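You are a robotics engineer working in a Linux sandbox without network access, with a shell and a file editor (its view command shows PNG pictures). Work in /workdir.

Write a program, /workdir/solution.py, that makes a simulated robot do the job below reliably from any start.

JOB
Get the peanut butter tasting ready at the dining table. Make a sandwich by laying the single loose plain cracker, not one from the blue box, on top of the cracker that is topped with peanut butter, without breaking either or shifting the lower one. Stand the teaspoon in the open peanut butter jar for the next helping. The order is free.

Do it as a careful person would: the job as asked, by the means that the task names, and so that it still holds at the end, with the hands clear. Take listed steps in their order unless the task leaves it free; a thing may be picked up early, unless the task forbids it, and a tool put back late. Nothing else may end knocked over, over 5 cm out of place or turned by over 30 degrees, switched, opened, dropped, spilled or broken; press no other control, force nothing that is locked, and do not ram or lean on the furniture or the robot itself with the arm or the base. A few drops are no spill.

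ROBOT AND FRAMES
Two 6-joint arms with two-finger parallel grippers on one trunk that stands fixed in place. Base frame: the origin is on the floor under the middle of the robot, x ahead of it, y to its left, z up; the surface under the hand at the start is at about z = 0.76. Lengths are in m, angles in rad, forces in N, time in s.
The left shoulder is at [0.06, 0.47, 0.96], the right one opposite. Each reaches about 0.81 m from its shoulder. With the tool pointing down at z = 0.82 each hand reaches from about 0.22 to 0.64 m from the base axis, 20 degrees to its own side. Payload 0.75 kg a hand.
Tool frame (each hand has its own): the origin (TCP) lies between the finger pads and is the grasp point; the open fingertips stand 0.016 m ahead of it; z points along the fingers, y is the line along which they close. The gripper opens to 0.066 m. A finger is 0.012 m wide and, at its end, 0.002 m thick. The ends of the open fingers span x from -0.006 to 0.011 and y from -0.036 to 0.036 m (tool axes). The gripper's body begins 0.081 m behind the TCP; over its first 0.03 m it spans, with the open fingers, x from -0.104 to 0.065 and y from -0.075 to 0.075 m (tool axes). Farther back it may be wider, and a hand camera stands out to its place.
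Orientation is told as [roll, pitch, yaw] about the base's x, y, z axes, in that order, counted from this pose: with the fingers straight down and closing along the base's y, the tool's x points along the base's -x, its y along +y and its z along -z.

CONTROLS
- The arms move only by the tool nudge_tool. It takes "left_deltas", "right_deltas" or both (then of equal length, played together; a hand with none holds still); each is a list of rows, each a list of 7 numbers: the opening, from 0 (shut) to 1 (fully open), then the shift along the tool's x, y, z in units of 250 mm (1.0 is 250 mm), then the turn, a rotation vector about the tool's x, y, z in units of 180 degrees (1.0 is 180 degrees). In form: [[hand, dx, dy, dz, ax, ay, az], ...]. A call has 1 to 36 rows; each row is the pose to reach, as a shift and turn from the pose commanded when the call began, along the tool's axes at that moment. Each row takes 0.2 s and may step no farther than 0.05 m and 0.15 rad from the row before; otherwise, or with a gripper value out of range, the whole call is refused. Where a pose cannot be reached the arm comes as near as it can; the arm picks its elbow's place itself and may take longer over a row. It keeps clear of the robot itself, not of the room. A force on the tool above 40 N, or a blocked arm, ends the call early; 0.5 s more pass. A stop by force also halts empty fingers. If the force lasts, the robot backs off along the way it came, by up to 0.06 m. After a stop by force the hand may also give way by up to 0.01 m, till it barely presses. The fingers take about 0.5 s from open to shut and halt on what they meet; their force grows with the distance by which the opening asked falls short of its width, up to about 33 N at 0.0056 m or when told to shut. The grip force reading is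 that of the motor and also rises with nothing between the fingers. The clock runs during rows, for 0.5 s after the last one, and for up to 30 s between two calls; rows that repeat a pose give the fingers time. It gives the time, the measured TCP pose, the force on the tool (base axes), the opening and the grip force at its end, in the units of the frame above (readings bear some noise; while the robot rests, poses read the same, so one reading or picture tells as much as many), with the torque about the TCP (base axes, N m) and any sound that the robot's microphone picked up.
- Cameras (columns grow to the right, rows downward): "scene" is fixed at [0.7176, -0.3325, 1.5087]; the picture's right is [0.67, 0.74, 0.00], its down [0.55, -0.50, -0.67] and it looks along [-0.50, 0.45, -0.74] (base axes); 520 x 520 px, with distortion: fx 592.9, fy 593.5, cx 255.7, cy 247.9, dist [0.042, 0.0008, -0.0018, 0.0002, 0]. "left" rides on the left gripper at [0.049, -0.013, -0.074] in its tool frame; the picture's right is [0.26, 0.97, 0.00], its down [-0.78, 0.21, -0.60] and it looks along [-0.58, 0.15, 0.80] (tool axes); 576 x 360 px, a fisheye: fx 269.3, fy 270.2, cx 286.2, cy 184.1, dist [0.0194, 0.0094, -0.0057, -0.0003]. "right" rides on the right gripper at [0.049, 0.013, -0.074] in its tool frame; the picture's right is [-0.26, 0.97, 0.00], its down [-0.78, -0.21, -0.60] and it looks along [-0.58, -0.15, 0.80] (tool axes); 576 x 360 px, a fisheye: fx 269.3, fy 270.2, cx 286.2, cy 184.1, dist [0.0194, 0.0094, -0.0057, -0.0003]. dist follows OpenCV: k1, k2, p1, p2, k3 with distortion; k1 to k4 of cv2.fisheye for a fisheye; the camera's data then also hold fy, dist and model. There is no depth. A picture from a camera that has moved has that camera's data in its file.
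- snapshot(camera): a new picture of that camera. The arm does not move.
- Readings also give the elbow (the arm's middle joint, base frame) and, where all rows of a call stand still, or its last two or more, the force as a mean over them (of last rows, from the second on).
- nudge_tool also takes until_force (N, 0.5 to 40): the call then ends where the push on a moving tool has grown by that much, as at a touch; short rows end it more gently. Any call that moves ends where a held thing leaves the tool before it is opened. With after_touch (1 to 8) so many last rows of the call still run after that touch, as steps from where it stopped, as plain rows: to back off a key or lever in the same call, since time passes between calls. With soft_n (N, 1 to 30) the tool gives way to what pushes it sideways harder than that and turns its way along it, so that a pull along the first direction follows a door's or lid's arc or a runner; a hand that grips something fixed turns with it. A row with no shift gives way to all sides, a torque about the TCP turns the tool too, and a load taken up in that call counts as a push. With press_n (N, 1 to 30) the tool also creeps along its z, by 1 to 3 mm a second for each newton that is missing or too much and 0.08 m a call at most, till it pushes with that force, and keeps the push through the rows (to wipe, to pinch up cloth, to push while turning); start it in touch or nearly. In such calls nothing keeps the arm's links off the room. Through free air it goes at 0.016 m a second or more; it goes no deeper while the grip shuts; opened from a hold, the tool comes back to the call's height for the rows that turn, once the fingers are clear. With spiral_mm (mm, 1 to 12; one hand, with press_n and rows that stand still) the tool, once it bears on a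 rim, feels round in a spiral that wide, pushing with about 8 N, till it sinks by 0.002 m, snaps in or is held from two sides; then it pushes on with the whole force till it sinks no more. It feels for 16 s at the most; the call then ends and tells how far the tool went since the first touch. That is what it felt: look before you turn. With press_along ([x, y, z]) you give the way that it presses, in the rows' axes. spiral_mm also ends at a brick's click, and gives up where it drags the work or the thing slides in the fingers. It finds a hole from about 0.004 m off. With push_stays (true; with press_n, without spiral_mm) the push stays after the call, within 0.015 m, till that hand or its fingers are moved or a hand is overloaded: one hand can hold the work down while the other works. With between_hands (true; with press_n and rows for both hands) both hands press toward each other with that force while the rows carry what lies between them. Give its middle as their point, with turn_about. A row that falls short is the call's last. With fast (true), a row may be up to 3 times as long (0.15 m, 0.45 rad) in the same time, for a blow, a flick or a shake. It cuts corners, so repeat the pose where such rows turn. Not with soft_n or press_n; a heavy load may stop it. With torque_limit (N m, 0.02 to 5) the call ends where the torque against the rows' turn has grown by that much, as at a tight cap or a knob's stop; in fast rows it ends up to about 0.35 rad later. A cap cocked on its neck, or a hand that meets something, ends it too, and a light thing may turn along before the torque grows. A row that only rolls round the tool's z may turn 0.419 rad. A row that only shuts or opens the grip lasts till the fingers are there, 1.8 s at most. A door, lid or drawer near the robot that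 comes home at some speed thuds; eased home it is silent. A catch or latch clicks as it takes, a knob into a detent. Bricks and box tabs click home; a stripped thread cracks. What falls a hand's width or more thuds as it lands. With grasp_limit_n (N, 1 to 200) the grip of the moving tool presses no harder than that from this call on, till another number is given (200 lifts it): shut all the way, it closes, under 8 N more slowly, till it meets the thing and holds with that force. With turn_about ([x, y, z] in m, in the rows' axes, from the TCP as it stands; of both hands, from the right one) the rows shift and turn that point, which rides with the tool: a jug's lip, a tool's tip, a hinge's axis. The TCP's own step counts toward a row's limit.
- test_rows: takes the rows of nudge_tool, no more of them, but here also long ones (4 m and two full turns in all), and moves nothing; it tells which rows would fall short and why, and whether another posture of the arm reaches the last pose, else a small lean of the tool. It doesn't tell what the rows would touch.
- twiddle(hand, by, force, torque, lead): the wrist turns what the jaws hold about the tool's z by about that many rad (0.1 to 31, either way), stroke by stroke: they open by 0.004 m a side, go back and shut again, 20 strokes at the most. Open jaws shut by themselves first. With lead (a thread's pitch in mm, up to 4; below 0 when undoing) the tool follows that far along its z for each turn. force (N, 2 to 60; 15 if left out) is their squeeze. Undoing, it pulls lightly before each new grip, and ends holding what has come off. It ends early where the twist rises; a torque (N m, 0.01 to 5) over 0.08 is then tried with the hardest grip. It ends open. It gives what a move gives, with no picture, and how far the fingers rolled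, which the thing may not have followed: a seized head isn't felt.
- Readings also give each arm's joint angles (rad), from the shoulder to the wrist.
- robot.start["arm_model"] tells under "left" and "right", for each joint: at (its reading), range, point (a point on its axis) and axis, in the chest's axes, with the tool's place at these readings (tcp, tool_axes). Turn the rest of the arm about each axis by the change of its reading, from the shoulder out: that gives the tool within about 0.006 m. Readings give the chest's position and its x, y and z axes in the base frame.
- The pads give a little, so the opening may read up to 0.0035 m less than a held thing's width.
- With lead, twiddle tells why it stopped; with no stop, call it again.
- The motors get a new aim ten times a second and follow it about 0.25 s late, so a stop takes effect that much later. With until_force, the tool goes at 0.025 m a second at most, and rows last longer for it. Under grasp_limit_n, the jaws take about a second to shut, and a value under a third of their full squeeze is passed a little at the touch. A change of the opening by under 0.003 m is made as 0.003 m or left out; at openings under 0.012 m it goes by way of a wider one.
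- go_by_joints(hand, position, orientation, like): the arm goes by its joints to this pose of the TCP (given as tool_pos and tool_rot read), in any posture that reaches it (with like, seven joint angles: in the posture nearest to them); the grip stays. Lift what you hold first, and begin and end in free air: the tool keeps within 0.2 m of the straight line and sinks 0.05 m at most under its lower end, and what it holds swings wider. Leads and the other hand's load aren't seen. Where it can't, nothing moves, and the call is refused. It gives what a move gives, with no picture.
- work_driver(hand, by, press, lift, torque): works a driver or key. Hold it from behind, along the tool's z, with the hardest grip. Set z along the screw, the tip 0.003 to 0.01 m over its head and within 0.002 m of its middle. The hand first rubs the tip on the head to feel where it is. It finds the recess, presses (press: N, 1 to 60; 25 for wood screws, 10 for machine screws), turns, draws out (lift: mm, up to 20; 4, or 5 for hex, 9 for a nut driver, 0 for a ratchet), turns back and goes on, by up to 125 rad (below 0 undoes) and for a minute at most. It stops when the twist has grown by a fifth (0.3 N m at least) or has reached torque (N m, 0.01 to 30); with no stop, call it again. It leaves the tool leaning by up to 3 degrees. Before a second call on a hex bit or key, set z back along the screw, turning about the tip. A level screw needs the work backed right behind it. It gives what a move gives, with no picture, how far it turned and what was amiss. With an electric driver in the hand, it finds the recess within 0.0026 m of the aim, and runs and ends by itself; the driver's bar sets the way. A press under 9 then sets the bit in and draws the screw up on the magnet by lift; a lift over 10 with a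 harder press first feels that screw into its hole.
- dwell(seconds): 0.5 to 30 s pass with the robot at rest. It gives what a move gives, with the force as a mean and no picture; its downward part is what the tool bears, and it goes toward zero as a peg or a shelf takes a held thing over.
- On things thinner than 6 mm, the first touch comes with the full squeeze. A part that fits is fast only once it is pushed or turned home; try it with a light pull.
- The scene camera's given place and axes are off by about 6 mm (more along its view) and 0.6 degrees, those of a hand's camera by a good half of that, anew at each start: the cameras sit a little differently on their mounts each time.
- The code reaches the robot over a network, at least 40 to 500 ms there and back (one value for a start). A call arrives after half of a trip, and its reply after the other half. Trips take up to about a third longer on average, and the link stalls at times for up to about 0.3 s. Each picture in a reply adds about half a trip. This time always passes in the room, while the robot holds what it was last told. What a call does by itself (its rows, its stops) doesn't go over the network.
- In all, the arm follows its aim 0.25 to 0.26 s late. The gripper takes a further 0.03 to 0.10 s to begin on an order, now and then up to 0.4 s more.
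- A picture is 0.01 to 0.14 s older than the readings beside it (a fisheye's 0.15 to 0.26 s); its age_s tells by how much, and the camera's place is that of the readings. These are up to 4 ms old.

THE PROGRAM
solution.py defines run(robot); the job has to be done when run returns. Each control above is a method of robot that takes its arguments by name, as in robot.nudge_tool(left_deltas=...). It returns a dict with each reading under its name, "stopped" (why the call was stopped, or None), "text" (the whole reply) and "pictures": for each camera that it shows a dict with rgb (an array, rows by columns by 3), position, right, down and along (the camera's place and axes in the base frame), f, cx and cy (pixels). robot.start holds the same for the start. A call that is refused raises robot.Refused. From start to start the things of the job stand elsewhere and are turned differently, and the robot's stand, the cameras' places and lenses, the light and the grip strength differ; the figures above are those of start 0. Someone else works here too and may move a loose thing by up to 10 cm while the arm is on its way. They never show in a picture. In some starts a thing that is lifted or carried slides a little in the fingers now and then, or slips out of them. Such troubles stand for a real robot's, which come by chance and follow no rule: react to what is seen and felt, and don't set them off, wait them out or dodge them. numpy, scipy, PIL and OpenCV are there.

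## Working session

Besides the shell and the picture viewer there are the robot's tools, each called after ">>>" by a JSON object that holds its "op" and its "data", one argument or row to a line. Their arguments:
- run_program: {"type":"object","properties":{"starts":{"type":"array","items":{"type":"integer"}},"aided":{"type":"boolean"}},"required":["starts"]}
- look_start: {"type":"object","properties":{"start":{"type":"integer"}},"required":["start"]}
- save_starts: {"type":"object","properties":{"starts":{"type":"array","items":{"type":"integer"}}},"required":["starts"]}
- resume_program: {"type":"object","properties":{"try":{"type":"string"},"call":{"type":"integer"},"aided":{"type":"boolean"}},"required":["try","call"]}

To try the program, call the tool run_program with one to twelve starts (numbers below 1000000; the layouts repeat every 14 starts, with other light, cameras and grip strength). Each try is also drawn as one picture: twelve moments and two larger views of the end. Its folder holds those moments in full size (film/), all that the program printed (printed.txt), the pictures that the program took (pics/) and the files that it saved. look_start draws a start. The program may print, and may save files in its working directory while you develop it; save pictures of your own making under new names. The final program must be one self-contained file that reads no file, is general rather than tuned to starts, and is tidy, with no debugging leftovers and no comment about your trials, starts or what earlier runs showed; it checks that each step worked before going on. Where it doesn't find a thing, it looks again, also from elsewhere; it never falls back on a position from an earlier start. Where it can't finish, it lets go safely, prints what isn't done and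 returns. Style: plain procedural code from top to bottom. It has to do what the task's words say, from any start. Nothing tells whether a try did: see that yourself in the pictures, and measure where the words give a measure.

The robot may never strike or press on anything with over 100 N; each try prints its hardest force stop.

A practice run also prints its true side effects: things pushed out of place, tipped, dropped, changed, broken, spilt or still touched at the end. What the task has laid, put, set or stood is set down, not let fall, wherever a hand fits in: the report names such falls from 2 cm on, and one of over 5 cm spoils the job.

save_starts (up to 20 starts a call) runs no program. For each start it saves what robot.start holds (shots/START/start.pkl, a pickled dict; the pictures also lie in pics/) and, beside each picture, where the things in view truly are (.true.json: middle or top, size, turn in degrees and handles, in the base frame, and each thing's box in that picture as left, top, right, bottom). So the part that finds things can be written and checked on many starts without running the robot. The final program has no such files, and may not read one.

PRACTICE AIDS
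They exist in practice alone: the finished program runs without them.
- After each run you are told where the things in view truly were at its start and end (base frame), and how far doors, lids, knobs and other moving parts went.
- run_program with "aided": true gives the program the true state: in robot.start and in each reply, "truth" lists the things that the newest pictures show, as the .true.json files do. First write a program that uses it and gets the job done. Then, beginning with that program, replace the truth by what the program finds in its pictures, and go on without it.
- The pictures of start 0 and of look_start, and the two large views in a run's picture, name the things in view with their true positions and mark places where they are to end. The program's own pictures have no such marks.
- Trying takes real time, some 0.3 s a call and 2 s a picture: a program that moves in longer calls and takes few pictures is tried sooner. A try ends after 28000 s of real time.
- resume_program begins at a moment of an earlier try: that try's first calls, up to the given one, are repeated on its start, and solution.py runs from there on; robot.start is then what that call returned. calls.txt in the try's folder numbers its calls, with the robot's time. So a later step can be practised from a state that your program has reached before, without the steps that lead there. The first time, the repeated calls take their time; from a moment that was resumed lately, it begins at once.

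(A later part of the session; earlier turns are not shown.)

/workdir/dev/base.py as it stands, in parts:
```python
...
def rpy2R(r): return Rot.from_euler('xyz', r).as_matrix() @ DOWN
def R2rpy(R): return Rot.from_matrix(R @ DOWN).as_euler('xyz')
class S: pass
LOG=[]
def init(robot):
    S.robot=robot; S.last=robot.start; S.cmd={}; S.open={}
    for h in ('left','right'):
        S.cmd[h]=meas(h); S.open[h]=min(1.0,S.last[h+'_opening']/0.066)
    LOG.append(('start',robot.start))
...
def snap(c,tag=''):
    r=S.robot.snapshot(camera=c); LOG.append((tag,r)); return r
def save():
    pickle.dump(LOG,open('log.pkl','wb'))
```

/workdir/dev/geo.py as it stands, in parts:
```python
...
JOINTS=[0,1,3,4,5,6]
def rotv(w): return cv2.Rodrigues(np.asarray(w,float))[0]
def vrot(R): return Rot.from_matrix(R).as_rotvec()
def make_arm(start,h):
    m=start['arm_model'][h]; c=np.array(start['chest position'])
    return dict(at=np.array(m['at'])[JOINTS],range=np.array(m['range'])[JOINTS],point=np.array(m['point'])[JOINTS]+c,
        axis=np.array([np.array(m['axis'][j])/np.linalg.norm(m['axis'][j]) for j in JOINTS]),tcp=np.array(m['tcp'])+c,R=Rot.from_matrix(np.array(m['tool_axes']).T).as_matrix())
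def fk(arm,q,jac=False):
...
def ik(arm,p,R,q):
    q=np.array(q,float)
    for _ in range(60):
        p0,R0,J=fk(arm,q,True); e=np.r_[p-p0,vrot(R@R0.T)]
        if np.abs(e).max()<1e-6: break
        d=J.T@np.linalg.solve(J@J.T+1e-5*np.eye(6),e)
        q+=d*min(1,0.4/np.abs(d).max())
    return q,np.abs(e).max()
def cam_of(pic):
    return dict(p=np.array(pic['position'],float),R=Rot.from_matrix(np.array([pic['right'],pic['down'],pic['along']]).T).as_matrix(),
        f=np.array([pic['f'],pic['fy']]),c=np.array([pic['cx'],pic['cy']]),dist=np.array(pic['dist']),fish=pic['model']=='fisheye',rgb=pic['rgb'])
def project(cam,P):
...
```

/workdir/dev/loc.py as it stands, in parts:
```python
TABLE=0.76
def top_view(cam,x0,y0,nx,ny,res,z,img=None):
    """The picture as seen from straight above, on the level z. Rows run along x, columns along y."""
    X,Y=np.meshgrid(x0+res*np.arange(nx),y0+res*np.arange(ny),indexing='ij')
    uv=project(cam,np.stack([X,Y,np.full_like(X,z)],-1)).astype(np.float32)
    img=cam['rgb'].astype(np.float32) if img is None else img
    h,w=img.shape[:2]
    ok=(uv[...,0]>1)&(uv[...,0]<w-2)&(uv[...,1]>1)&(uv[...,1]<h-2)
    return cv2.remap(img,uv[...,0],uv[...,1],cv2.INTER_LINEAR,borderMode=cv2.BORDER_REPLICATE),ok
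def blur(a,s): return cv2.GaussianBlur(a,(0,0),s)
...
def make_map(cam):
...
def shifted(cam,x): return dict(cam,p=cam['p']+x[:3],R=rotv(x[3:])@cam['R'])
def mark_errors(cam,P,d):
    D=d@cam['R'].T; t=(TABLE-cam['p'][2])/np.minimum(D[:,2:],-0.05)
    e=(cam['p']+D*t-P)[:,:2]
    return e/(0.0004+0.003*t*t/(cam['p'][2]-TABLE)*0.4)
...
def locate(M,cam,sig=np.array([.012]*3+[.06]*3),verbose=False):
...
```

```bash
cd /workdir/dev && cat >> loc.py <<'E'
def refine_scene(scene,hands):
    """Scene camera's pose, corrected with what the hand cameras see of the same table."""
    M=make_map(scene); found=[(c,locate(M,c)) for c in hands]; found=[(c,o) for c,o in found if o]
    ds=[((o[6]-scene['p'])/np.linalg.norm(o[6]-scene['p'],axis=1,keepdims=True))@scene['R'] for c,o in found]
    sig=np.r_[[.007]*3,[.007]*3,([.006]*3+[.04]*3)*len(found)]
    def res(x):
        s=shifted(scene,x[:6]); out=[]
        for k,(c,o) in enumerate(found):
            D=ds[k]@s['R'].T; P=s['p']+D*(TABLE-s['p'][2])/D[:,2:]
            e=mark_errors(shifted(c,x[6+6*k:12+6*k]),P,o[7]); n=np.linalg.norm(e,axis=1,keepdims=True)
            out.append((2*e/(1+(n/0.6)**2)**0.35).ravel())
        return np.r_[np.concatenate(out),x/sig]
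    r=least_squares(res,np.r_[np.zeros(6),np.concatenate([o[1] for c,o in found])],x_scale=sig,method='lm')
    return shifted(scene,r.x[:6]),r.x,np.sqrt(np.diag(np.linalg.inv(r.jac.T@r.jac)))
E
cat > a5.py <<'E'
for f in ('base','geo','loc'): exec(open(f+'.py').read())
import json
out={}
for s in range(60):
    st=pickle.load(open(f'../shots/{s}/start.pkl','rb'))
    th={}
    for c in ['scene','left','right']:
        for t in json.load(open(f'../shots/{s}/pics/000_{c}.true.json'))['things']: th.setdefault(t['name'],t)
    hands=[cam_of(st['pictures'][h]) for h in ('left','right')]
    sc,x,sd=refine_scene(cam_of(st['pictures']['scene']),hands)
    M=make_map(sc); o=[locate(M,c) for c in hands]
    print(s,np.round(x[:3]*1000,1),np.round(np.degrees(x[3:6]),2),'sd',np.round(np.degrees(sd[3:5]),2),'|',*[f'{np.round(a[1][:3]*1000,1)} {np.round(np.degrees(a[1][3:]),2)} {a[3]} {a[5]:.2f}' for a in o])
    out[s]=dict(scene=sc,left=o[0][0],right=o[1][0],th=th)
pickle.dump(out,open('cal.pkl','wb'))
E
time python3 a5.py | awk 'NR<=4 || NR%14==1 || NR%14==9'
cat > a6.py <<'E'
for f in ('base','geo','loc'): exec(open(f+'.py').read())
D=pickle.load(open('cal.pkl','rb'))
rows=[]
for name in ('plain cracker','topped cracker'):
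  for c in ('scene','right'):
    for k in range(2):
        row=[]
        for s in range(k*16,k*16+16):
            P=D[s]['th'][name]['centre']; v,ok=top_view(D[s][c],P[0]-.06,P[1]-.06,120,120,.001,.764); row.append(v*ok[...,None])
        rows.append(np.hstack(row))
cv2.imwrite('../pics/a.png',np.vstack(rows).astype(np.uint8)[...,::-1])
E
python3 a6.py
```

```text
0 [ 2.3 -1.2  4.1] [-0.16  0.26 -0.05] sd [0.08 0.08] | [-1.1 -1.5  0. ] [-0.96  2.47 -0.71] 33 0.54 [ 0.1  2.7 -8. ] [-2.61 -1.75  1.99] 28 0.52
1 [-7.5  3.6  2.6] [ 0.03 -0.06 -0.08] sd [0.06 0.08] | [5.5 0.3 6.4] [-3.53  3.31  0.76] 30 0.59 [ 0.3 -2.5  0.4] [-0.53  0.97  1.91] 23 0.39
2 [-0.3  2.9 -3.9] [ 0.5  -0.28 -0.02] sd [0.1  0.12] | [ 2.1 -1.6 -6.7] [ 4.37 -1.62  1.7 ] 18 0.68 [-5.9 -2.8 11.2] [ 5.77 -0.57  0.84] 21 0.71
3 [-3.1  5.1  1. ] [-0.42  0.14 -0.04] sd [0.11 0.11] | [ 1.7 -0.8 -2.2] [ 2.29 -2.7  -1.28] 22 0.40 [ 1.1 -3.7  4.8] [1.57 2.13 0.3 ] 32 0.52
8 [-8.3  4.   4.7] [-0.21  0.9   0.07] sd [0.07 0.09] | [6.4 1.1 0.8] [-0.14  2.33  0.82] 27 0.64 [-0.2 -4.4  2.8] [2.75 1.19 1.41] 30 0.68
14 [ 0.7 -0.5  0.9] [-0.11 -0.04  0.06] sd [0.1  0.07] | [2.9 1.4 1.5] [-1.43  2.52 -0.93] 14 0.34 [-3.  -1.7 -4.2] [-2.62 -1.23  1.44] 28 0.53
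22 [ 1.2 -5.   2.3] [ 0.03 -0.14  0.29] sd [0.08 0.09] | [3.7 4.  0.8] [-0.6   2.58  0.43] 16 0.41 [-7.3  0.3 -4.5] [2.92 0.11 0.45] 26 0.81
28 [ 6.1 -0.5 -3.6] [ 0.07 -0.17  0.18] sd [0.05 0.08] | [0.3 5.  7.7] [-1.7   2.76 -1.45] 30 0.78 [-4.8 -5.8 -1.6] [-2.53 -0.86  1.35] 34 0.54
36 [-4.9 -1.4 -2.5] [-0.62  0.18 -0.03] sd [0.09 0.09] | [4.2 2.7 2. ] [-0.36  1.99  0.77] 21 0.58 [ 0.4 -2.   6.8] [2.81 1.43 0.79] 23 0.63
42 [-3.1 -2.2 -3.9] [0.15 0.55 0.01] sd [0.11 0.11] | [ 2.   2.5 10.2] [-0.84  2.74 -0.74] 23 0.53 [-0.5 -1.1 -2.3] [-2.   -2.02  1.36] 29 0.58
50 [ 0.3 -5.5 -3.4] [-0.11 -0.52  0.09] sd [0.07 0.09] | [-0.4  4.   3.1] [-0.33  2.52  0.95] 34 0.44 [ 0.2 -0.  -2.8] [2.26 1.27 1.04] 24 0.45
56 [-6.3 -1.9  7.6] [-0.5   0.07 -0.11] sd [0.13 0.11] | [ 2.9 -1.9 -0.5] [-1.12  2.47 -0.85] 26 0.72 [ 1.4  1.3 -2.6] [-2.54 -1.86  2.28] 20 0.51
real	1m5.626s
user	1m1.772s
sys	0m5.588s
```

View /workdir/pics/a.png

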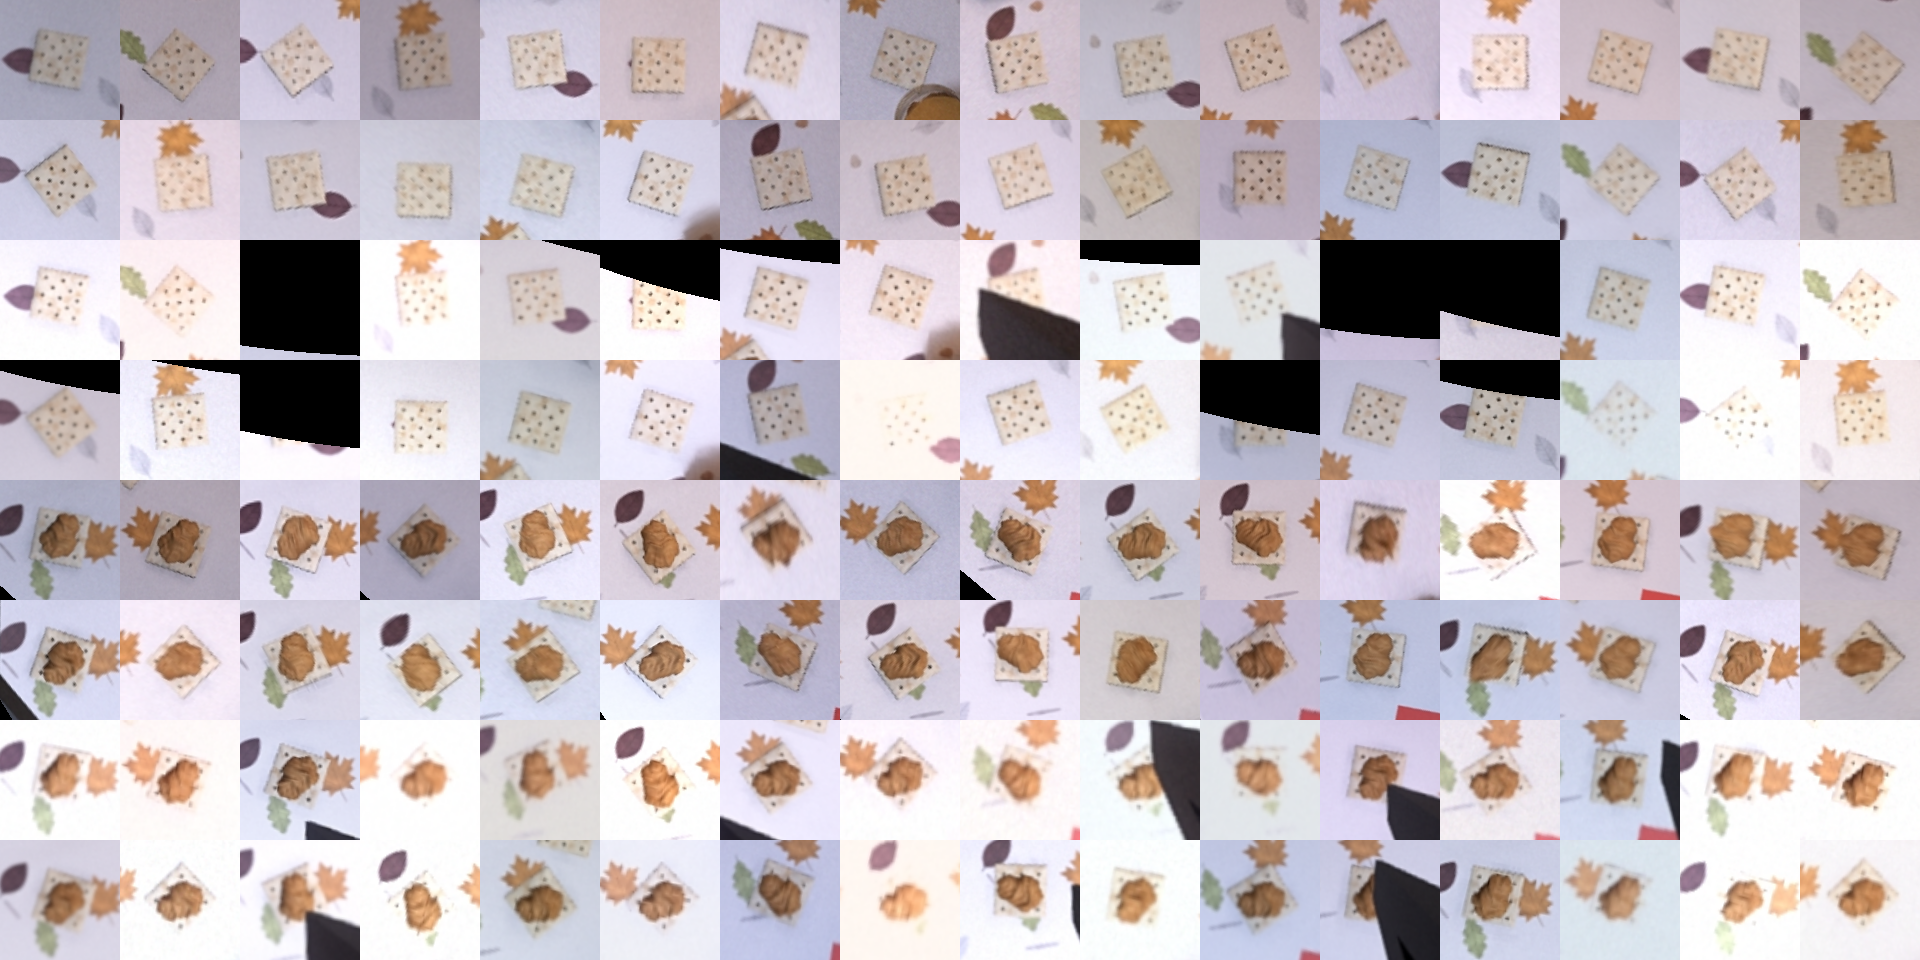

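```bash
cd /workdir/dev && cat > a7.py <<'E'
for f in ('base','geo','loc'): exec(open(f+'.py').read())
D=pickle.load(open('cal.pkl','rb'))
def patch(c,P,yaw,a,b,res,z):
    U,V=np.meshgrid(np.arange(-a,a+1)*res,np.arange(-b,b+1)*res,indexing='ij'); cs,sn=np.cos(yaw),np.sin(yaw)
    uv=project(c,np.stack([P[0]+cs*U-sn*V,P[1]+sn*U+cs*V,np.full_like(U,z)],-1)).astype(np.float32)
    return cv2.remap(c['rgb'].astype(np.float32),uv[...,0],uv[...,1],cv2.INTER_CUBIC)
tiles=[]
for name,a,b,z,cams in (('plain cracker',140,140,.764,('scene',)),('topped cracker',140,140,.764,('scene',)),('teaspoon',340,140,.767,('scene',))):
    ims=[]
    for s in D:
        t=D[s]['th'][name]
        for c in cams:
            if D[s][c]['p'][0]<0.3: continue
            v=patch(D[s][c],t['centre'],np.radians(t['yaw']),a+40,b+40,.00025,z); ims.append(v/np.percentile(v,80,axis=(0,1))*200)
    ref=ims[7][40:-40,40:-40]
    for it in range(3):
        al=[];sh=[]
        for v in ims:
            m=cv2.matchTemplate(v[...,2].astype(np.float32),ref[...,2].astype(np.float32),cv2.TM_CCOEFF_NORMED); i,j=np.unravel_index(m.argmax(),m.shape); sh.append((i,j))
        sh=np.array(sh); sh=np.clip(sh-np.round(np.median(sh,0)).astype(int)+40,0,80)
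        ref=np.median([v[i:i+2*a+1,j:j+2*b+1] for v,(i,j) in zip(ims,sh)],0)
    print(name,sh.std(0)*.25)
    if name=='plain cracker':
        g=blur(ref[...,0].astype(np.float32),3); pk=np.argwhere((g==cv2.erode(g,np.ones((21,21))))&(g<175)); print((pk-140)*.25)
    if name=='teaspoon':
        g=ref.mean(2)
        for i in range(40,641,20):
            k=np.where(g[i]<125)[0]
            print((i-340)*.25,((k.min()-140)*.25,(k.max()-140)*.25) if len(k) else None,end='; ')
    tiles.append(ref.transpose(1,0,2))
top=np.hstack(tiles)
jar=[]
for s in range(10):
    c=D[s]['scene']; t=D[s]['th']['peanut butter jar']; u=project(c,t['centre']).astype(int)
    im=cv2.getRectSubPix(c['rgb'],(110,130),(float(u[0]),float(u[1]))); im=cv2.resize(im,None,fx=2.26,fy=2.26,interpolation=cv2.INTER_CUBIC); jar.append(im)
jar=np.vstack([np.hstack(jar[:5]),np.hstack(jar[5:])]); w=min(jar.shape[1],top.shape[1])
cv2.imwrite('../pics/a.png',np.vstack([np.clip(top,0,255).astype(np.uint8)[:,:w],jar[:,:w]])[...,::-1])
E
python3 a7.py
```

```text
plain cracker [4.3529 4.2158]
[[-16.75  -0.75]
 [-16.75  17.  ]
 [-16.5  -18.5 ]
 [ -8.     8.  ]
 [ -7.5   -9.5 ]
 [  1.    -0.75]
 [  1.    17.  ]
 [  1.25 -18.5 ]
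 [  9.5   -9.5 ]
 [  9.75   8.25]
 [ 18.5  -18.25]
 [ 18.5   16.75]
 [ 18.75  -0.5 ]]
topped cracker [2.6072 3.9086]
teaspoon [2.8251 3.1909]
-75.0 None; -70.0 None; -65.0 (np.float64(-2.0), np.float64(5.25)); -60.0 (np.float64(-2.25), np.float64(5.75)); -55.0 (np.float64(-2.25), np.float64(6.0)); -50.0 (np.float64(-2.5), np.float64(5.5)); -45.0 (np.float64(-2.5), np.float64(5.25)); -40.0 (np.float64(-2.5), np.float64(5.25)); -35.0 (np.float64(-2.5), np.float64(5.0)); -30.0 (np.float64(-2.5), np.float64(5.0)); -25.0 (np.float64(-2.75), np.float64(4.75)); -20.0 (np.float64(-2.75), np.float64(4.25)); -15.0 (np.float64(-3.25), np.float64(4.0)); -10.0 (np.float64(-3.5), np.float64(3.0)); -5.0 (np.float64(-3.75), np.float64(3.25)); 0.0 (np.float64(-3.5), np.float64(1.5)); 5.0 (np.float64(-3.5), np.float64(-0.25)); 10.0 (np.float64(-3.0), np.float64(-1.0)); 15.0 (np.float64(-2.75), np.float64(-1.0)); 20.0 (np.float64(-3.5), np.float64(3.75)); 25.0 (np.float64(-6.0), np.float64(8.25)); 30.0 (np.float64(-9.75), np.float64(12.0)); 35.0 (np.float64(-12.75), np.float64(14.75)); 40.0 (np.float64(-14.25), np.float64(15.5)); 45.0 (np.float64(-14.75), np.float64(15.75)); 50.0 (np.float64(-14.75), np.float64(15.5)); 55.0 (np.float64(-13.75), np.float64(14.75)); 60.0 (np.float64(-12.0), np.float64(13.0)); 65.0 (np.float64(-9.5), np.float64(9.5)); 70.0 (np.float64(-5.25), np.float64(4.25)); 75.0 None; 
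```

View /workdir/pics/a.png

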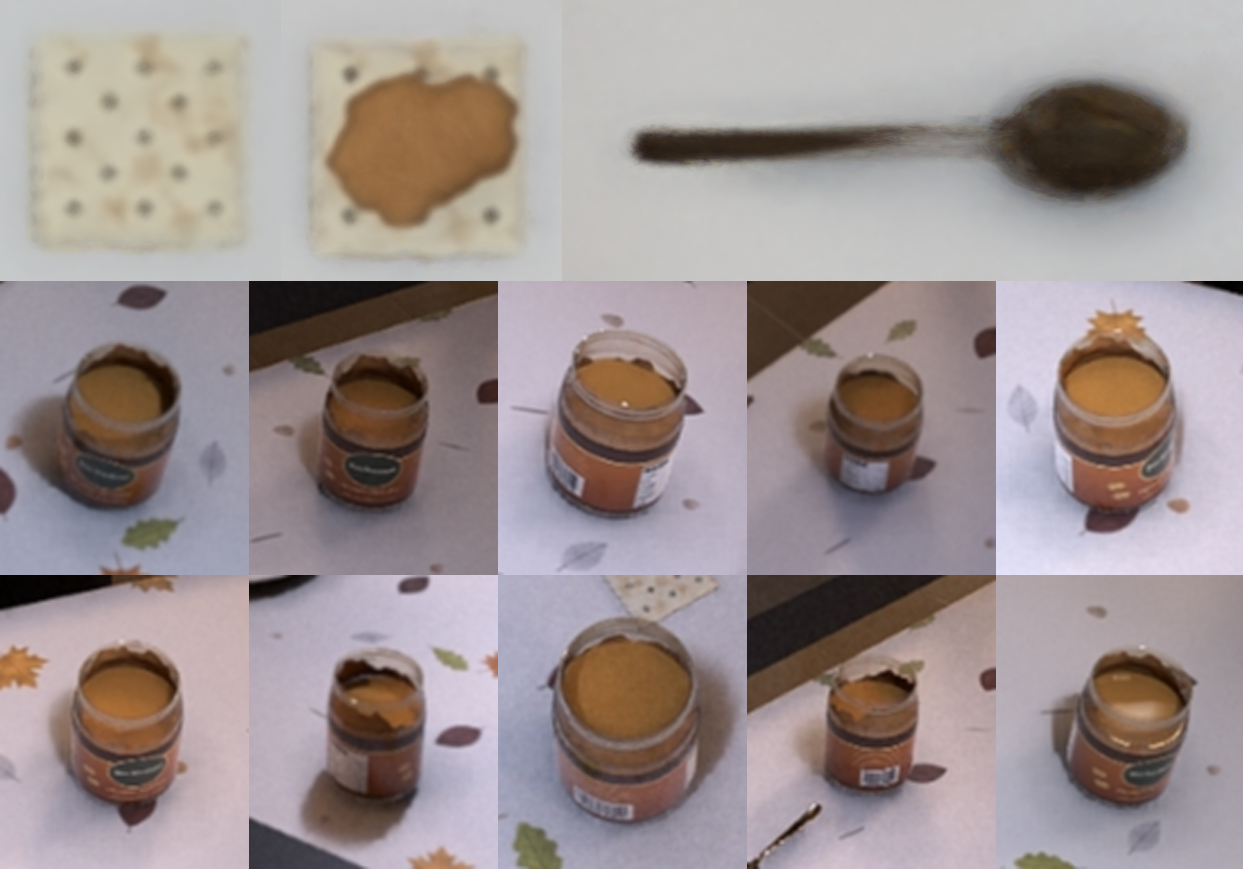

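```bash
cd /workdir/dev && cat > e2.py <<'E'
def qread(h): return np.array(S.last[h+'_joint angles'])[JOINTS]
def jmove(h,qc,tag='',hold=1,**kw):
    arm=S.arm[h]; q0=S.qc[h]; p0,R0=fk(arm,q0); p1,R1=fk(arm,qc)
    n=int(np.ceil(max(np.linalg.norm(p1-p0)/0.025,np.abs(qc-q0).sum()/0.12,1))); n=min(n,36-hold)
    rows=[]
    for k in range(1,n+1):
        p,R=fk(arm,q0+(qc-q0)*k/n); rows.append([S.open[h],*(R0.T@(p-p0)/0.25),*(vrot(R0.T@R)/np.pi)])
    rows+=[rows[-1]]*hold
    S.last=S.robot.nudge_tool(**{h+'_deltas':[[float(x) for x in r] for r in rows]},**kw)
    S.qc[h]=qc.copy(); S.last['qc']=qc.copy(); S.last['hand']=h; LOG.append((tag,S.last))
    if S.last['stopped']: print('STOP',S.last['stopped'])
def run(robot):
    init(robot)
    S.arm={h:make_arm(robot.start,h) for h in ('left','right')}; S.qc={h:S.arm[h]['at'].copy() for h in S.arm}
    try:
        h='left'; q,e=ik(S.arm[h],np.array([0.3,0.35,1.05]),rpy2R([0,0,0]),S.qc[h]); jmove(h,q)
        h='right'; arm=S.arm[h]
        for (x,y,z,yaw,tilt) in ((.32,-.1,.84,0,0),(.32,-.1,.81,0,0),(.47,-.15,.86,0,0),(.47,-.15,.82,45,0),(.47,-.15,.82,90,0),(.38,-.2,.82,90,30),(.38,-.2,.82,45,-30),(.33,-.2,.82,-45,0),(.33,-.2,.82,-45,30),(.40,-.1,.95,45,-45),(.40,-.1,.95,45,-70),(.40,-.1,.90,45,-70),(.32,-.1,.84,0,0)):
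            R=rpy2R([0,np.radians(tilt),np.radians(yaw)])
            q,e=ik(arm,np.array([x,y,z]),R,S.qc[h]); jmove(h,q,tag=f'{x} {y} {z} {yaw} {tilt}',hold=2); rd=S.last
            print(np.round(q,2),np.round((qread(h)-q)*1000),rd[h+'_contact_force'])
            r=snap(h,'view'); r['rd']=rd
        for P in ((.32,-.1,.84),(.45,-.05,.84)):
          q0,e=ik(arm,np.array(P),rpy2R([0,0,0]),S.qc[h]); jmove(h,q0)
          for a in (0.05,0.06,0.03,0,-0.03,-0.05,-0.06,-0.03,0.0,0.03):
            jmove(h,q0+a*np.array([1,-1,1,1,-1,1]),hold=1); rd=S.last
            print(a,np.round((qread(h)-S.qc[h])*1000),np.round((qread(h)-q0)*1000),rd[h+'_contact_force'])
            if abs(a) in (0.06,0): r=snap(h,'view'); r['rd']=rd
        r=robot.dwell(seconds=5); S.last=r; print('dwell',np.round((qread(h)-q0)*1000))
        p,R=fk(arm,q0); S.last=robot.go_by_joints(hand=h,position=[float(x) for x in p+[0,0,0.03]],orientation=[float(x) for x in R2rpy(R)]); print(S.last['text'])
    finally: save()
E
cat base.py geo.py e2.py > ../solution.py
```

```text
(no output)
```

>>> {"op": "run_program", "data": {
  "starts": [0]
}}

```text
start 0: the program ran to its end; ended at 101 s after 59 calls; force stops 0; side effects: peanut jar was pushed out of place; picture: runs/005_start0/film.png
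truly, at the start (base frame, m): plain cracker middle [0.316, -0.064, 0.762], turned -11.0 degrees; topped cracker middle [0.471, -0.136, 0.762], turned 169.0 degrees; teaspoon middle [0.282, 0.154, 0.767], turned -85.0 degrees; peanut butter jar middle [0.448, 0.139, 0.808], turned 26.0 degrees; mini pumpkin middle [0.39, -0.428, 0.957], turned -160.0 degrees; peanut butter dollop middle [0.47, -0.136, 0.769]; browning dial middle [0.37, -0.357, 0.809], turned to 100.0 degrees (shut 0.0, open 250.0); frozen button middle [0.443, -0.374, 0.837], slid to -0.0 (shut 0.0, open 0.002); reheat button middle [0.443, -0.374, 0.813], slid to -0.0 (shut 0.0, open 0.002); jar lid middle [0.599, 0.044, 0.77], turned 180.0 degrees; cancel button middle [0.443, -0.374, 0.789], slid to -0.0 (shut 0.0, open 0.002); toaster lever middle [0.392, -0.478, 0.865], slid to -0.0 (shut 0.0, open 0.06); silk flower bunch middle [0.374, -0.555, 1.049], turned 180.0 degrees; snack plate middle [0.565, 0.385, 0.77], turned 180.0 degrees
truly, at the end (base frame, m): plain cracker middle [0.316, -0.064, 0.762], turned -11.0 degrees; topped cracker middle [0.471, -0.136, 0.762], turned 169.0 degrees; teaspoon middle [0.282, 0.154, 0.767], turned -85.0 degrees; peanut butter jar middle [0.412, 0.216, 0.808], turned 10.0 degrees; peanut butter dollop middle [0.47, -0.136, 0.769]; jar lid middle [0.599, 0.044, 0.77], turned 180.0 degrees; tasting card middle [0.67, -0.018, 0.76], its own corners [[0.766, 0.028, 0.76], [0.597, 0.06, 0.76], [0.574, -0.064, 0.76], [0.743, -0.096, 0.76]], 100% lying open; browning dial middle [0.37, -0.357, 0.809], turned to 100.0 degrees (shut 0.0, open 250.0); frozen button middle [0.443, -0.374, 0.837], slid to -0.0 (shut 0.0, open 0.002); reheat button middle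 [0.443, -0.374, 0.813], slid to -0.0 (shut 0.0, open 0.002); cancel button middle [0.443, -0.374, 0.789], slid to -0.0 (shut 0.0, open 0.002); pepper shaker cap middle [0.603, -0.382, 0.864], turned 180.0 degrees; pepper shaker middle [0.603, -0.382, 0.826], turned 180.0 degrees; snack plate middle [0.565, 0.385, 0.77], turned 180.0 degrees; mini pumpkin middle [0.39, -0.428, 0.957], turned -160.0 degrees; salt shaker cap middle [0.663, -0.382, 0.864], turned 180.0 degrees
truly, parts that move: browning dial turns from 0 (shut) to 250 (open) degrees: 100 at the start, 100 to 100 on the way, 100 at the end; frozen button slides from 0 (shut) to 2 (open) mm: -0 at the start, -0 to -0 on the way, -0 at the end; reheat button slides from 0 (shut) to 2 (open) mm: -0 at the start, -0 to -0 on the way, -0 at the end; cancel button slides from 0 (shut) to 2 (open) mm: -0 at the start, -0 to -0 on the way, -0 at the end; toaster lever slides from 0 (shut) to 60 (open) mm: -0 at the start, -0 to -0 on the way, -0 at the end
6.   25.   98.] [ 54. -19.  48. -96.  -5. 128.] [-5.2, -7.2, -2.2]
0 [  19.   -9.   24. -128.   26.   97.] [  19.   -9.   24. -128.   26.   97.] [-8.8, -10.9, 3.0]
-0.03 [  21.  -11.   13. -131.   13.   97.] [  -9.   19.  -17. -161.   43.   67.] [-8.3, -10.7, 3.0]
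-0.05 [  24.  -15.   16. -141.    9.  106.] [ -26.   35.  -34. -191.   59.   56.] [-9.5, -9.9, 2.8]
-0.06 [  20.  -14.   12. -138.   10.   95.] [ -40.   46.  -48. -198.   70.   35.] [-6.5, -7.4, 2.7]
-0.03 [  18.   16.   -2. -141.   15.   95.] [ -12.   46.  -32. -171.   45.   65.] [7.4, 9.1, -3.6]
0.0 [  18.   32.   -4. -135.   21.   93.] [  18.   32.   -4. -135.   21.   93.] [10.1, 11.7, -6.2]
0.03 [  21.   34.    1. -140.   25.   95.] [  51.    4.   31. -110.   -5.  125.] [8.3, 12.8, -7.1]
0.05 [  21.   18.   20. -132.   35.   45.] [ 71. -32.  70. -82. -15.  95.] [17.3, 20.5, -4.0]
0.06 [  30.   15.   27. -142.   38.   54.] [ 90. -45.  87. -82. -22. 114.] [13.6, 16.1, -5.2]
0.03 [  18.  -16.   14. -109.   12.   40.] [ 48. -46.  44. -79. -18.  70.] [-13.3, -14.2, -0.1]
0 [  17.  -34.   24. -110.   18.   39.] [  17.  -34.   24. -110.   18.   39.] [-16.9, -17.8, 1.0]
-0.03 [  13.  -28.   12. -105.   13.   34.] [ -17.    2.  -18. -135.   43.    4.] [-7.3, -6.2, 2.1]
-0.05 [  18.  -32.   17. -106.   14.   43.] [ -32.   18.  -33. -156.   64.   -7.] [-18.4, -19.3, 0.6]
-0.06 [  15.  -31.    9. -106.   11.   36.] [ -45.   29.  -51. -166.   71.  -24.] [-4.8, -3.1, 3.7]
-0.03 [  15.   -1.    2. -114.   15.   37.] [ -15.   29.  -28. -144.   45.    7.] [14.7, 12.9, 0.2]
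0.0 [  11.    6.   26. -109.   32.   37.] [  11.    6.   26. -109.   32.   37.] [16.3, 17.7, -5.2]
0.03 [  14.   19.   12. -112.   28.   37.] [ 44. -11.  42. -82.  -2.  67.] [18.5, 21.0, -3.5]
dwell [ 44. -15.  42. -82.  -4.  69.]
clock: 101.1
left_tool_pos: [0.3, 0.3499, 1.0491]
left_tool_rot: [-0.007, 0.001, -0.002]
left_contact_force: [0.3, -0.5, -0.7]
left_ft_torque: [0.01, 0.02, 0.0]
left_opening: 0.0659
left_grip_force: 0.1
left_joint angles: [0.459, -0.298, 0.0, 1.922, 0.009, 1.518, 0.456]
left_elbow: [0.0321, 0.4843, 1.2641]
right_tool_pos: [0.4456, -0.0513, 0.8545]
right_tool_rot: [-0.017, 0.019, 0.01]
right_contact_force: [-10.6, -10.7, -2.4]
right_ft_torque: [0.35, -0.16, 0.05]
right_opening: 0.0659
right_grip_force: 0.0
right_joint angles: [0.826, 0.934, 0.0, 0.759, 0.002, 1.475, 0.813]
right_elbow: [0.248, -0.2671, 1.0911]
chest position: [0.0001, -0.0001, 0.9602]
chest axes: [[1.0, 0.0, 0.0], [0.0, 1.0, 0.0], [0.0, 0.0, 1.0]]
```

View /workdir/runs/005_start0/film.png

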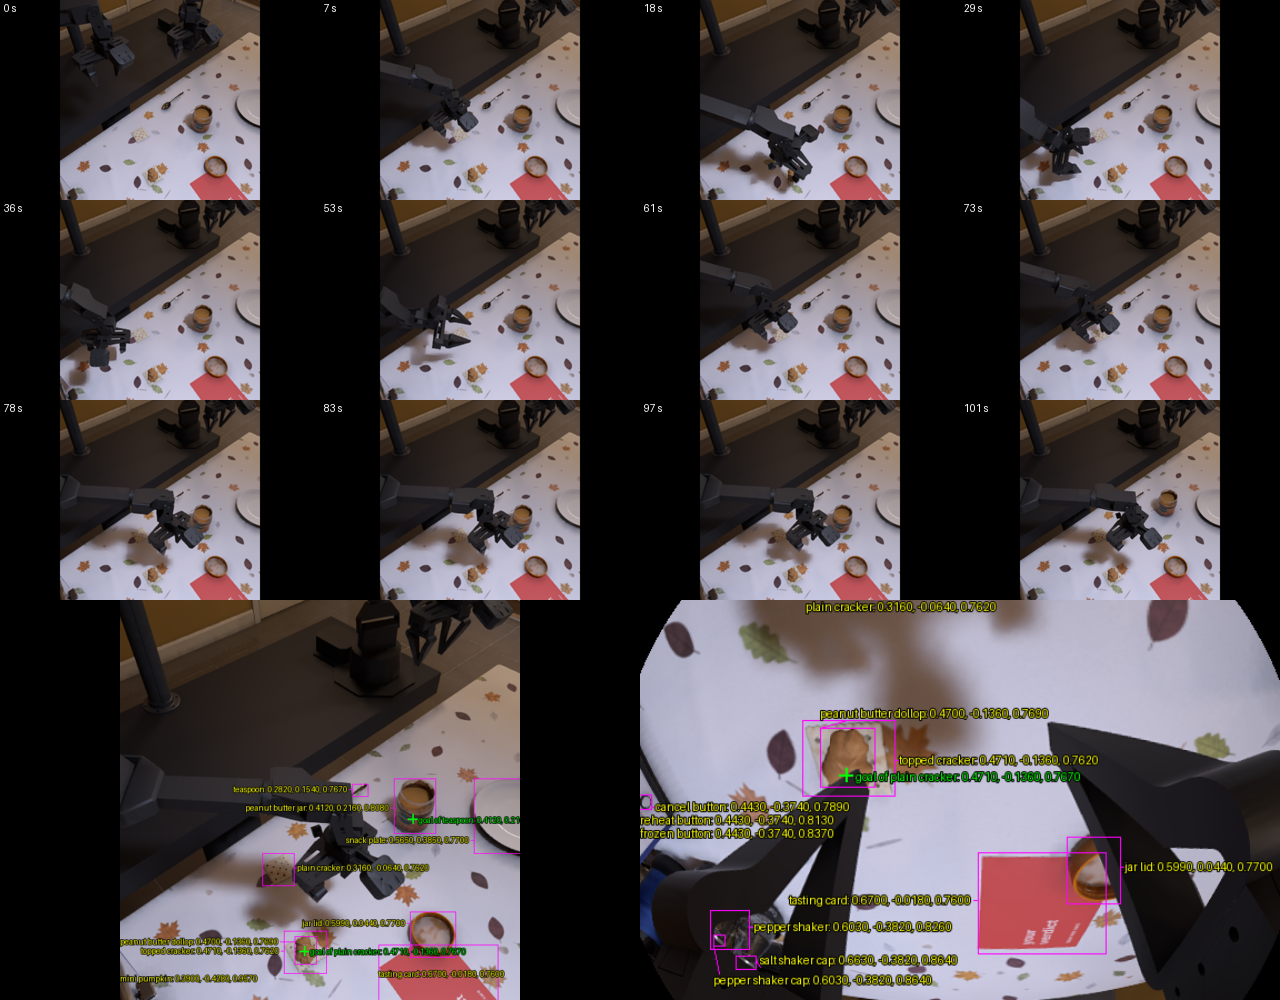

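```bash
cd /workdir/runs/005_start0; head -16 printed.txt | cut -c1-200; grep STOP printed.txt
```

```text
[0.96 0.5  1.62 0.   1.03 0.96] [  4. -10. -10.  -1.   9.   5.] [0.6, 2.1, 4.9]
[0.96 0.55 1.64 0.   0.95 0.96] [  5. -10.  -6.  -1.   7.   5.] [0.3, 3.3, 4.9]
[0.66 0.68 1.21 0.   1.25 0.66] [ 4. -7.  3.  1.  2.  1.] [-11.6, -8.2, 0.5]
[ 0.66  0.74  1.25 -0.    1.15 -0.12] [ -0.  -4. -10.  10.   2.  -6.] [0.4, 1.0, 4.2]
[ 0.66  0.74  1.25 -0.    1.15 -0.91] [-0. -2. -5. 10. -0. -7.] [4.3, 5.0, 4.1]
[ 0.86  0.69  1.45 -0.34  1.42 -0.59] [ -3.  29. -10.   7.  -3.  -3.] [11.2, 11.8, -7.1]
[ 0.68  0.28  2.22  0.42  0.14 -0.51] [  4.  23.  -6.  18.   6. -14.] [9.5, 8.2, -6.8]
[0.79 0.35 1.95 0.   0.83 1.57] [ -1. -11.   4.   8.  -4.  -5.] [-7.2, -7.8, 1.2]
[0.53 0.44 1.91 0.6  1.02 0.93] [ 8. -7. -4.  2.  3.  8.] [-11.4, -4.7, 2.7]
[ 0.84  0.16  1.96 -0.17  0.24  0.21] [-2. 24. -6. 13.  8. -6.] [8.6, 8.7, -2.2]
[ 0.85  0.19  2.22  0.13 -0.5  -0.09] [ -0. -14.  -8.  12.  15.  -7.] [1.7, 0.3, 7.0]
[ 0.85  0.34  2.24  0.1  -0.67 -0.06] [  2. -16.  -4.  16.  13. -11.] [2.1, 1.7, 6.7]
[ 0.96  0.5   1.62  3.14 -1.03 -2.18] [ 11. -10.  15. -88.  12.  74.] [-7.6, -11.2, 0.4]
0.05 [  23.   40.   -2. -134.   29.   95.] [ 73. -10.  48. -84. -21. 145.] [9.0, 12.1, -6.8]
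0.06 [  22.   41.   -1. -141.   27.  101.] [ 82. -19.  59. -81. -33. 161.] [8.0, 13.1, -6.2]
0.03 [  24.   11.   18. -126.   25.   98.] [ 54. -19.  48. -96.  -5. 128.] [-5.2, -7.2, -2.2]
```

```bash
cd /workdir/dev && cat > a8.py <<'E'
for f in ('base','geo','loc'): exec(open(f+'.py').read())
L=pickle.load(open('../runs/005_start0/log.pkl','rb')); st=L[0][1]
sc,x,sd=refine_scene(cam_of(st['pictures']['scene']),[cam_of(st['pictures'][h]) for h in ('left','right')])
M=make_map(sc); arm=make_arm(st,'right'); data=[]
for tag,r in L:
    if 'right' not in r['pictures']: continue
    rd=r.get('rd',r); c=cam_of(r['pictures']['right']); q=np.array(rd['right_joint angles'])[JOINTS]
    o=locate(M,c)
    if o is None: print('FAIL',q); continue
    p,R,J=fk(arm,q,True); Rc=rotv(o[1][3:]); pt=o[0]['p']+Rc@(p-c['p'])
    dq=np.linalg.solve(J,np.r_[pt-p,o[1][3:]])
    print(np.round(q,2),'tcp',np.round((pt-p)*1000,1),'rot',np.round(np.degrees(o[1][3:]),1),'tool',np.round(np.degrees(R.T@o[1][3:]),1),'dq',np.round(dq*1000),o[3],f'{o[5]:.1f}',np.round(np.degrees(o[2][3:]).max(),2))
    data.append((q,J,np.r_[pt-p,o[1][3:]],R))
A=np.vstack([np.c_[J,np.eye(6)[:,:3],np.r_[R,np.zeros((3,3))]] for q,J,e,R in data]); b=np.concatenate([e for q,J,e,R in data]); w=np.tile([1,1,1,.2,.2,.2],len(data))
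x=np.linalg.lstsq(np.r_[A*w[:,None],0.3*np.eye(12)[6:]],np.r_[b*w,np.zeros(6)],rcond=None)[0]; print(x*1000)
print(np.round((b-A@x).reshape(-1,6)*[1000,1000,1000,57,57,57],1))
E
python3 a8.py
```

```text
[1.04 0.17 1.32 0.   1.66 1.04] tcp [ 2.8  1.1 -5.9] rot [-2.6 -1.7  2. ] tool [ 2.6 -1.8 -2. ] dq [ 20.  24. -13. -50.  13. -19.] 28 0.5 0.19
[0.96 0.49 1.61 0.   1.03 0.96] tcp [-0.1  1.3 -5.4] rot [-2.9 -1.7  3.1] tool [ 2.9 -1.7 -3.1] dq [ 25.  25. -24. -62.  22.   2.] 17 0.7 0.28
[0.96 0.54 1.63 0.   0.96 0.96] tcp [-0.1  0.7 -5.1] rot [-2.7 -1.5  3.2] tool [ 2.7 -1.5 -3.3] dq [ 23.  24. -23. -60.  23.   0.] 15 0.8 0.27
[0.67 0.68 1.21 0.   1.25 0.66] tcp [-3.8  2.1 -4.8] rot [-2.9 -1.7  2.6] tool [ 2.9 -1.7 -2.6] dq [ 30.   6.   6. -61.  -4.   4.] 7 0.3 0.99
[ 0.66  0.74  1.24  0.01  1.16 -0.13] tcp [-4.3  2.4 -5. ] rot [-2.5 -1.3  2.9] tool [ 2.7  0.9 -2.9] dq [ 27.   7.   5. -53.  -3.  -2.] 10 1.1 0.35
[ 0.66  0.74  1.25  0.01  1.15 -0.92] tcp [-5.1  1.2 -5.1] rot [-2.  -0.8  2.9] tool [ 0.7  2.  -2.9] dq [ 21.   4.  11. -39.  -4. -13.] 18 0.7 0.12
[ 0.86  0.72  1.44 -0.33  1.42 -0.6 ] tcp [ 0.4  0.9 -3. ] rot [-1.6  0.6  3.2] tool [ 1.1  1.6 -3. ] dq [ 13.  17. -11. -27.  10. -36.] 5 0.7 2.07
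[ 0.68  0.3   2.22  0.44  0.14 -0.52] tcp [-5.7  7.8 -6.2] rot [-1.8 -0.8  4. ] tool [-0.4  0.7 -4.3] dq [ 27.  21. -10. -54.  -2.   1.] 10 0.7 0.21
[0.78 0.34 1.96 0.01 0.83 1.56] tcp [ 2.  -2.7 -4.3] rot [-0.7  0.4  3.7] tool [ 0.8 -0.1 -3.7] dq [ -7.  15.  -7.  -3.   6. -71.] 5 0.6 1.64
[0.54 0.44 1.91 0.61 1.02 0.94] tcp [-4.4  0.3 -6.5] rot [-1.4 -0.2  4.1] tool [ 2.7 -1.1 -3.1] dq [ 21.  22. -19. -44.  17. -15.] 5 0.9 1.35
[ 0.84  0.18  1.96 -0.16  0.25  0.2 ] tcp [-5.2  6.1 -6.4] rot [-2.8 -2.   2.7] tool [ 0.6  0.5 -4.3] dq [  28.   16.   -3. -120.    2.   62.] 29 0.5 0.11
[ 0.85  0.18  2.22  0.14 -0.48 -0.1 ] tcp [-10.2  12.5  -4. ] rot [-2.8 -1.5  2.9] tool [-1.7  0.9 -3.8] dq [ 32.  11. -12.   6.  17. -61.] 5 0.5 0.98
[ 0.86  0.32  2.24  0.12 -0.65 -0.07] tcp [-6.  11.3 -9.6] rot [-2.  -1.7  3.6] tool [-2.5  0.2 -3.7] dq [ 10.  36. -15. -58. -16. -13.] 13 0.5 0.55
[ 0.97  0.49  1.63  3.05 -1.01 -2.11] tcp [ 4.9  8.  -4.3] rot [-0.9 -2.8  3.2] tool [ 0.6 -2.9 -3.2] dq [ 23.  24. -23. -58.  17.  -2.] 18 0.7 0.11
[ 1.04  0.48  1.68  3.06 -1.06 -2.02] tcp [ 5.1  7.9 -5.2] rot [-0.7 -2.7  3.5] tool [ 0.5 -3.1 -3.2] dq [ 22.  26. -23. -58.  17.  -5.] 17 0.8 0.18
[ 0.98  0.49  1.64  3.01 -1.   -2.09] tcp [ 4.5  8.5 -3.7] rot [-0.8 -2.7  3.3] tool [ 0.5 -2.8 -3.2] dq [ 23.  24. -23. -57.  15.  -3.] 18 0.7 0.11
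[ 0.92  0.55  1.57  2.94 -0.96 -2.15] tcp [ 2.8  8.7 -3.2] rot [-0.9 -2.7  3.2] tool [ 0.5 -2.8 -3.3] dq [ 25.  19. -15. -59.  20.   2.] 10 0.6 0.21
[ 0.98  0.53  1.61  3.01 -1.   -2.09] tcp [ 4.5  9.  -4. ] rot [-0.8 -2.6  3.3] tool [ 0.5 -2.8 -3.2] dq [ 23.  25. -25. -56.  15.  -4.] 14 1.0 0.3
[ 0.91  0.9   0.88  3.06 -1.43 -2.21] tcp [ 3.6  7.1 -5.4] rot [-0.9 -3.   2.7] tool [ 0.8 -3.3 -2.4] dq [ 22.  22. -21. -54.  22. -13.] 12 0.9 0.26
[ 0.84  0.91  0.82  3.03 -1.39 -2.28] tcp [ 2.9  7.  -4.3] rot [-1.1 -3.1  2.6] tool [ 0.9 -3.2 -2.5] dq [ 22.  16. -12. -54.  26. -11.] 10 0.7 0.24
[ 0.78  0.97  0.74  2.98 -1.34 -2.34] tcp [ 1.4  7.6 -3.1] rot [-1.5 -3.2  2.5] tool [ 1.1 -3.3 -2.6] dq [ 26.   9.  -0. -59.  32.  -4.] 9 0.5 0.46
[ 0.83  0.95  0.82  3.03 -1.37 -2.28] tcp [ 3.6  7.2 -3.7] rot [-0.9 -2.9  2.6] tool [ 0.7 -3.  -2.4] dq [ 20.  18. -19. -49.  23. -13.] 7 0.3 0.6
[ 12.8925   4.9129  -6.5851 -46.8792  17.8485 -20.4205  -1.4235   2.3616  -3.7816  -0.6081   1.7703   0.7098]
[[ 1.   0.6 -1.4 -0.5  0.1  0.3]
 [-0.1 -0.1 -0.3 -0.8 -0.3 -0.2]
 [ 0.3 -0.9  0.  -0.7 -0.3 -0.2]
 [-2.6  1.   0.4 -0.3 -0.8 -0.2]
 [-1.5  1.1  0.3 -0.  -0.5 -0.1]
 [-1.3  1.   0.3  0.5  0.  -0.1]
 [ 0.4  0.1 -1.4  0.7  1.3  0.2]
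 [ 1.1  0.1 -0.1  0.1 -0.2 -0.2]
 [ 1.5 -3.4  0.7  1.4  1.2  0. ]
 [ 0.2  0.4  1.  -0.1  0.3  0. ]
 [-0.2 -0.3 -0.5  0.1 -0.3 -0.2]
 [-0.6 -0.2  2.2 -0.2 -0.  -0.3]
 [ 4.6 -2.2 -3.   0.4 -0.5  0.1]
 [ 0.7  0.1  0.1 -0.4 -0.4 -0.2]
 [ 0.7  0.1 -0.3 -0.5 -0.4 -0. ]
 [ 0.3  0.3  0.4 -0.4 -0.3 -0.2]
 [-1.1  0.   0.3 -0.3 -0.4 -0.2]
 [ 0.4  0.8  0.2 -0.4 -0.3 -0.1]
 [-0.4  0.3 -0.4 -0.1 -0.4  0.2]
 [-1.   0.2 -0.  -0.1 -0.4  0.1]
 [-2.4  0.6  0.4 -0.2 -0.6  0.1]
 [-0.3  0.4  0.8  0.1 -0.3  0. ]]
```

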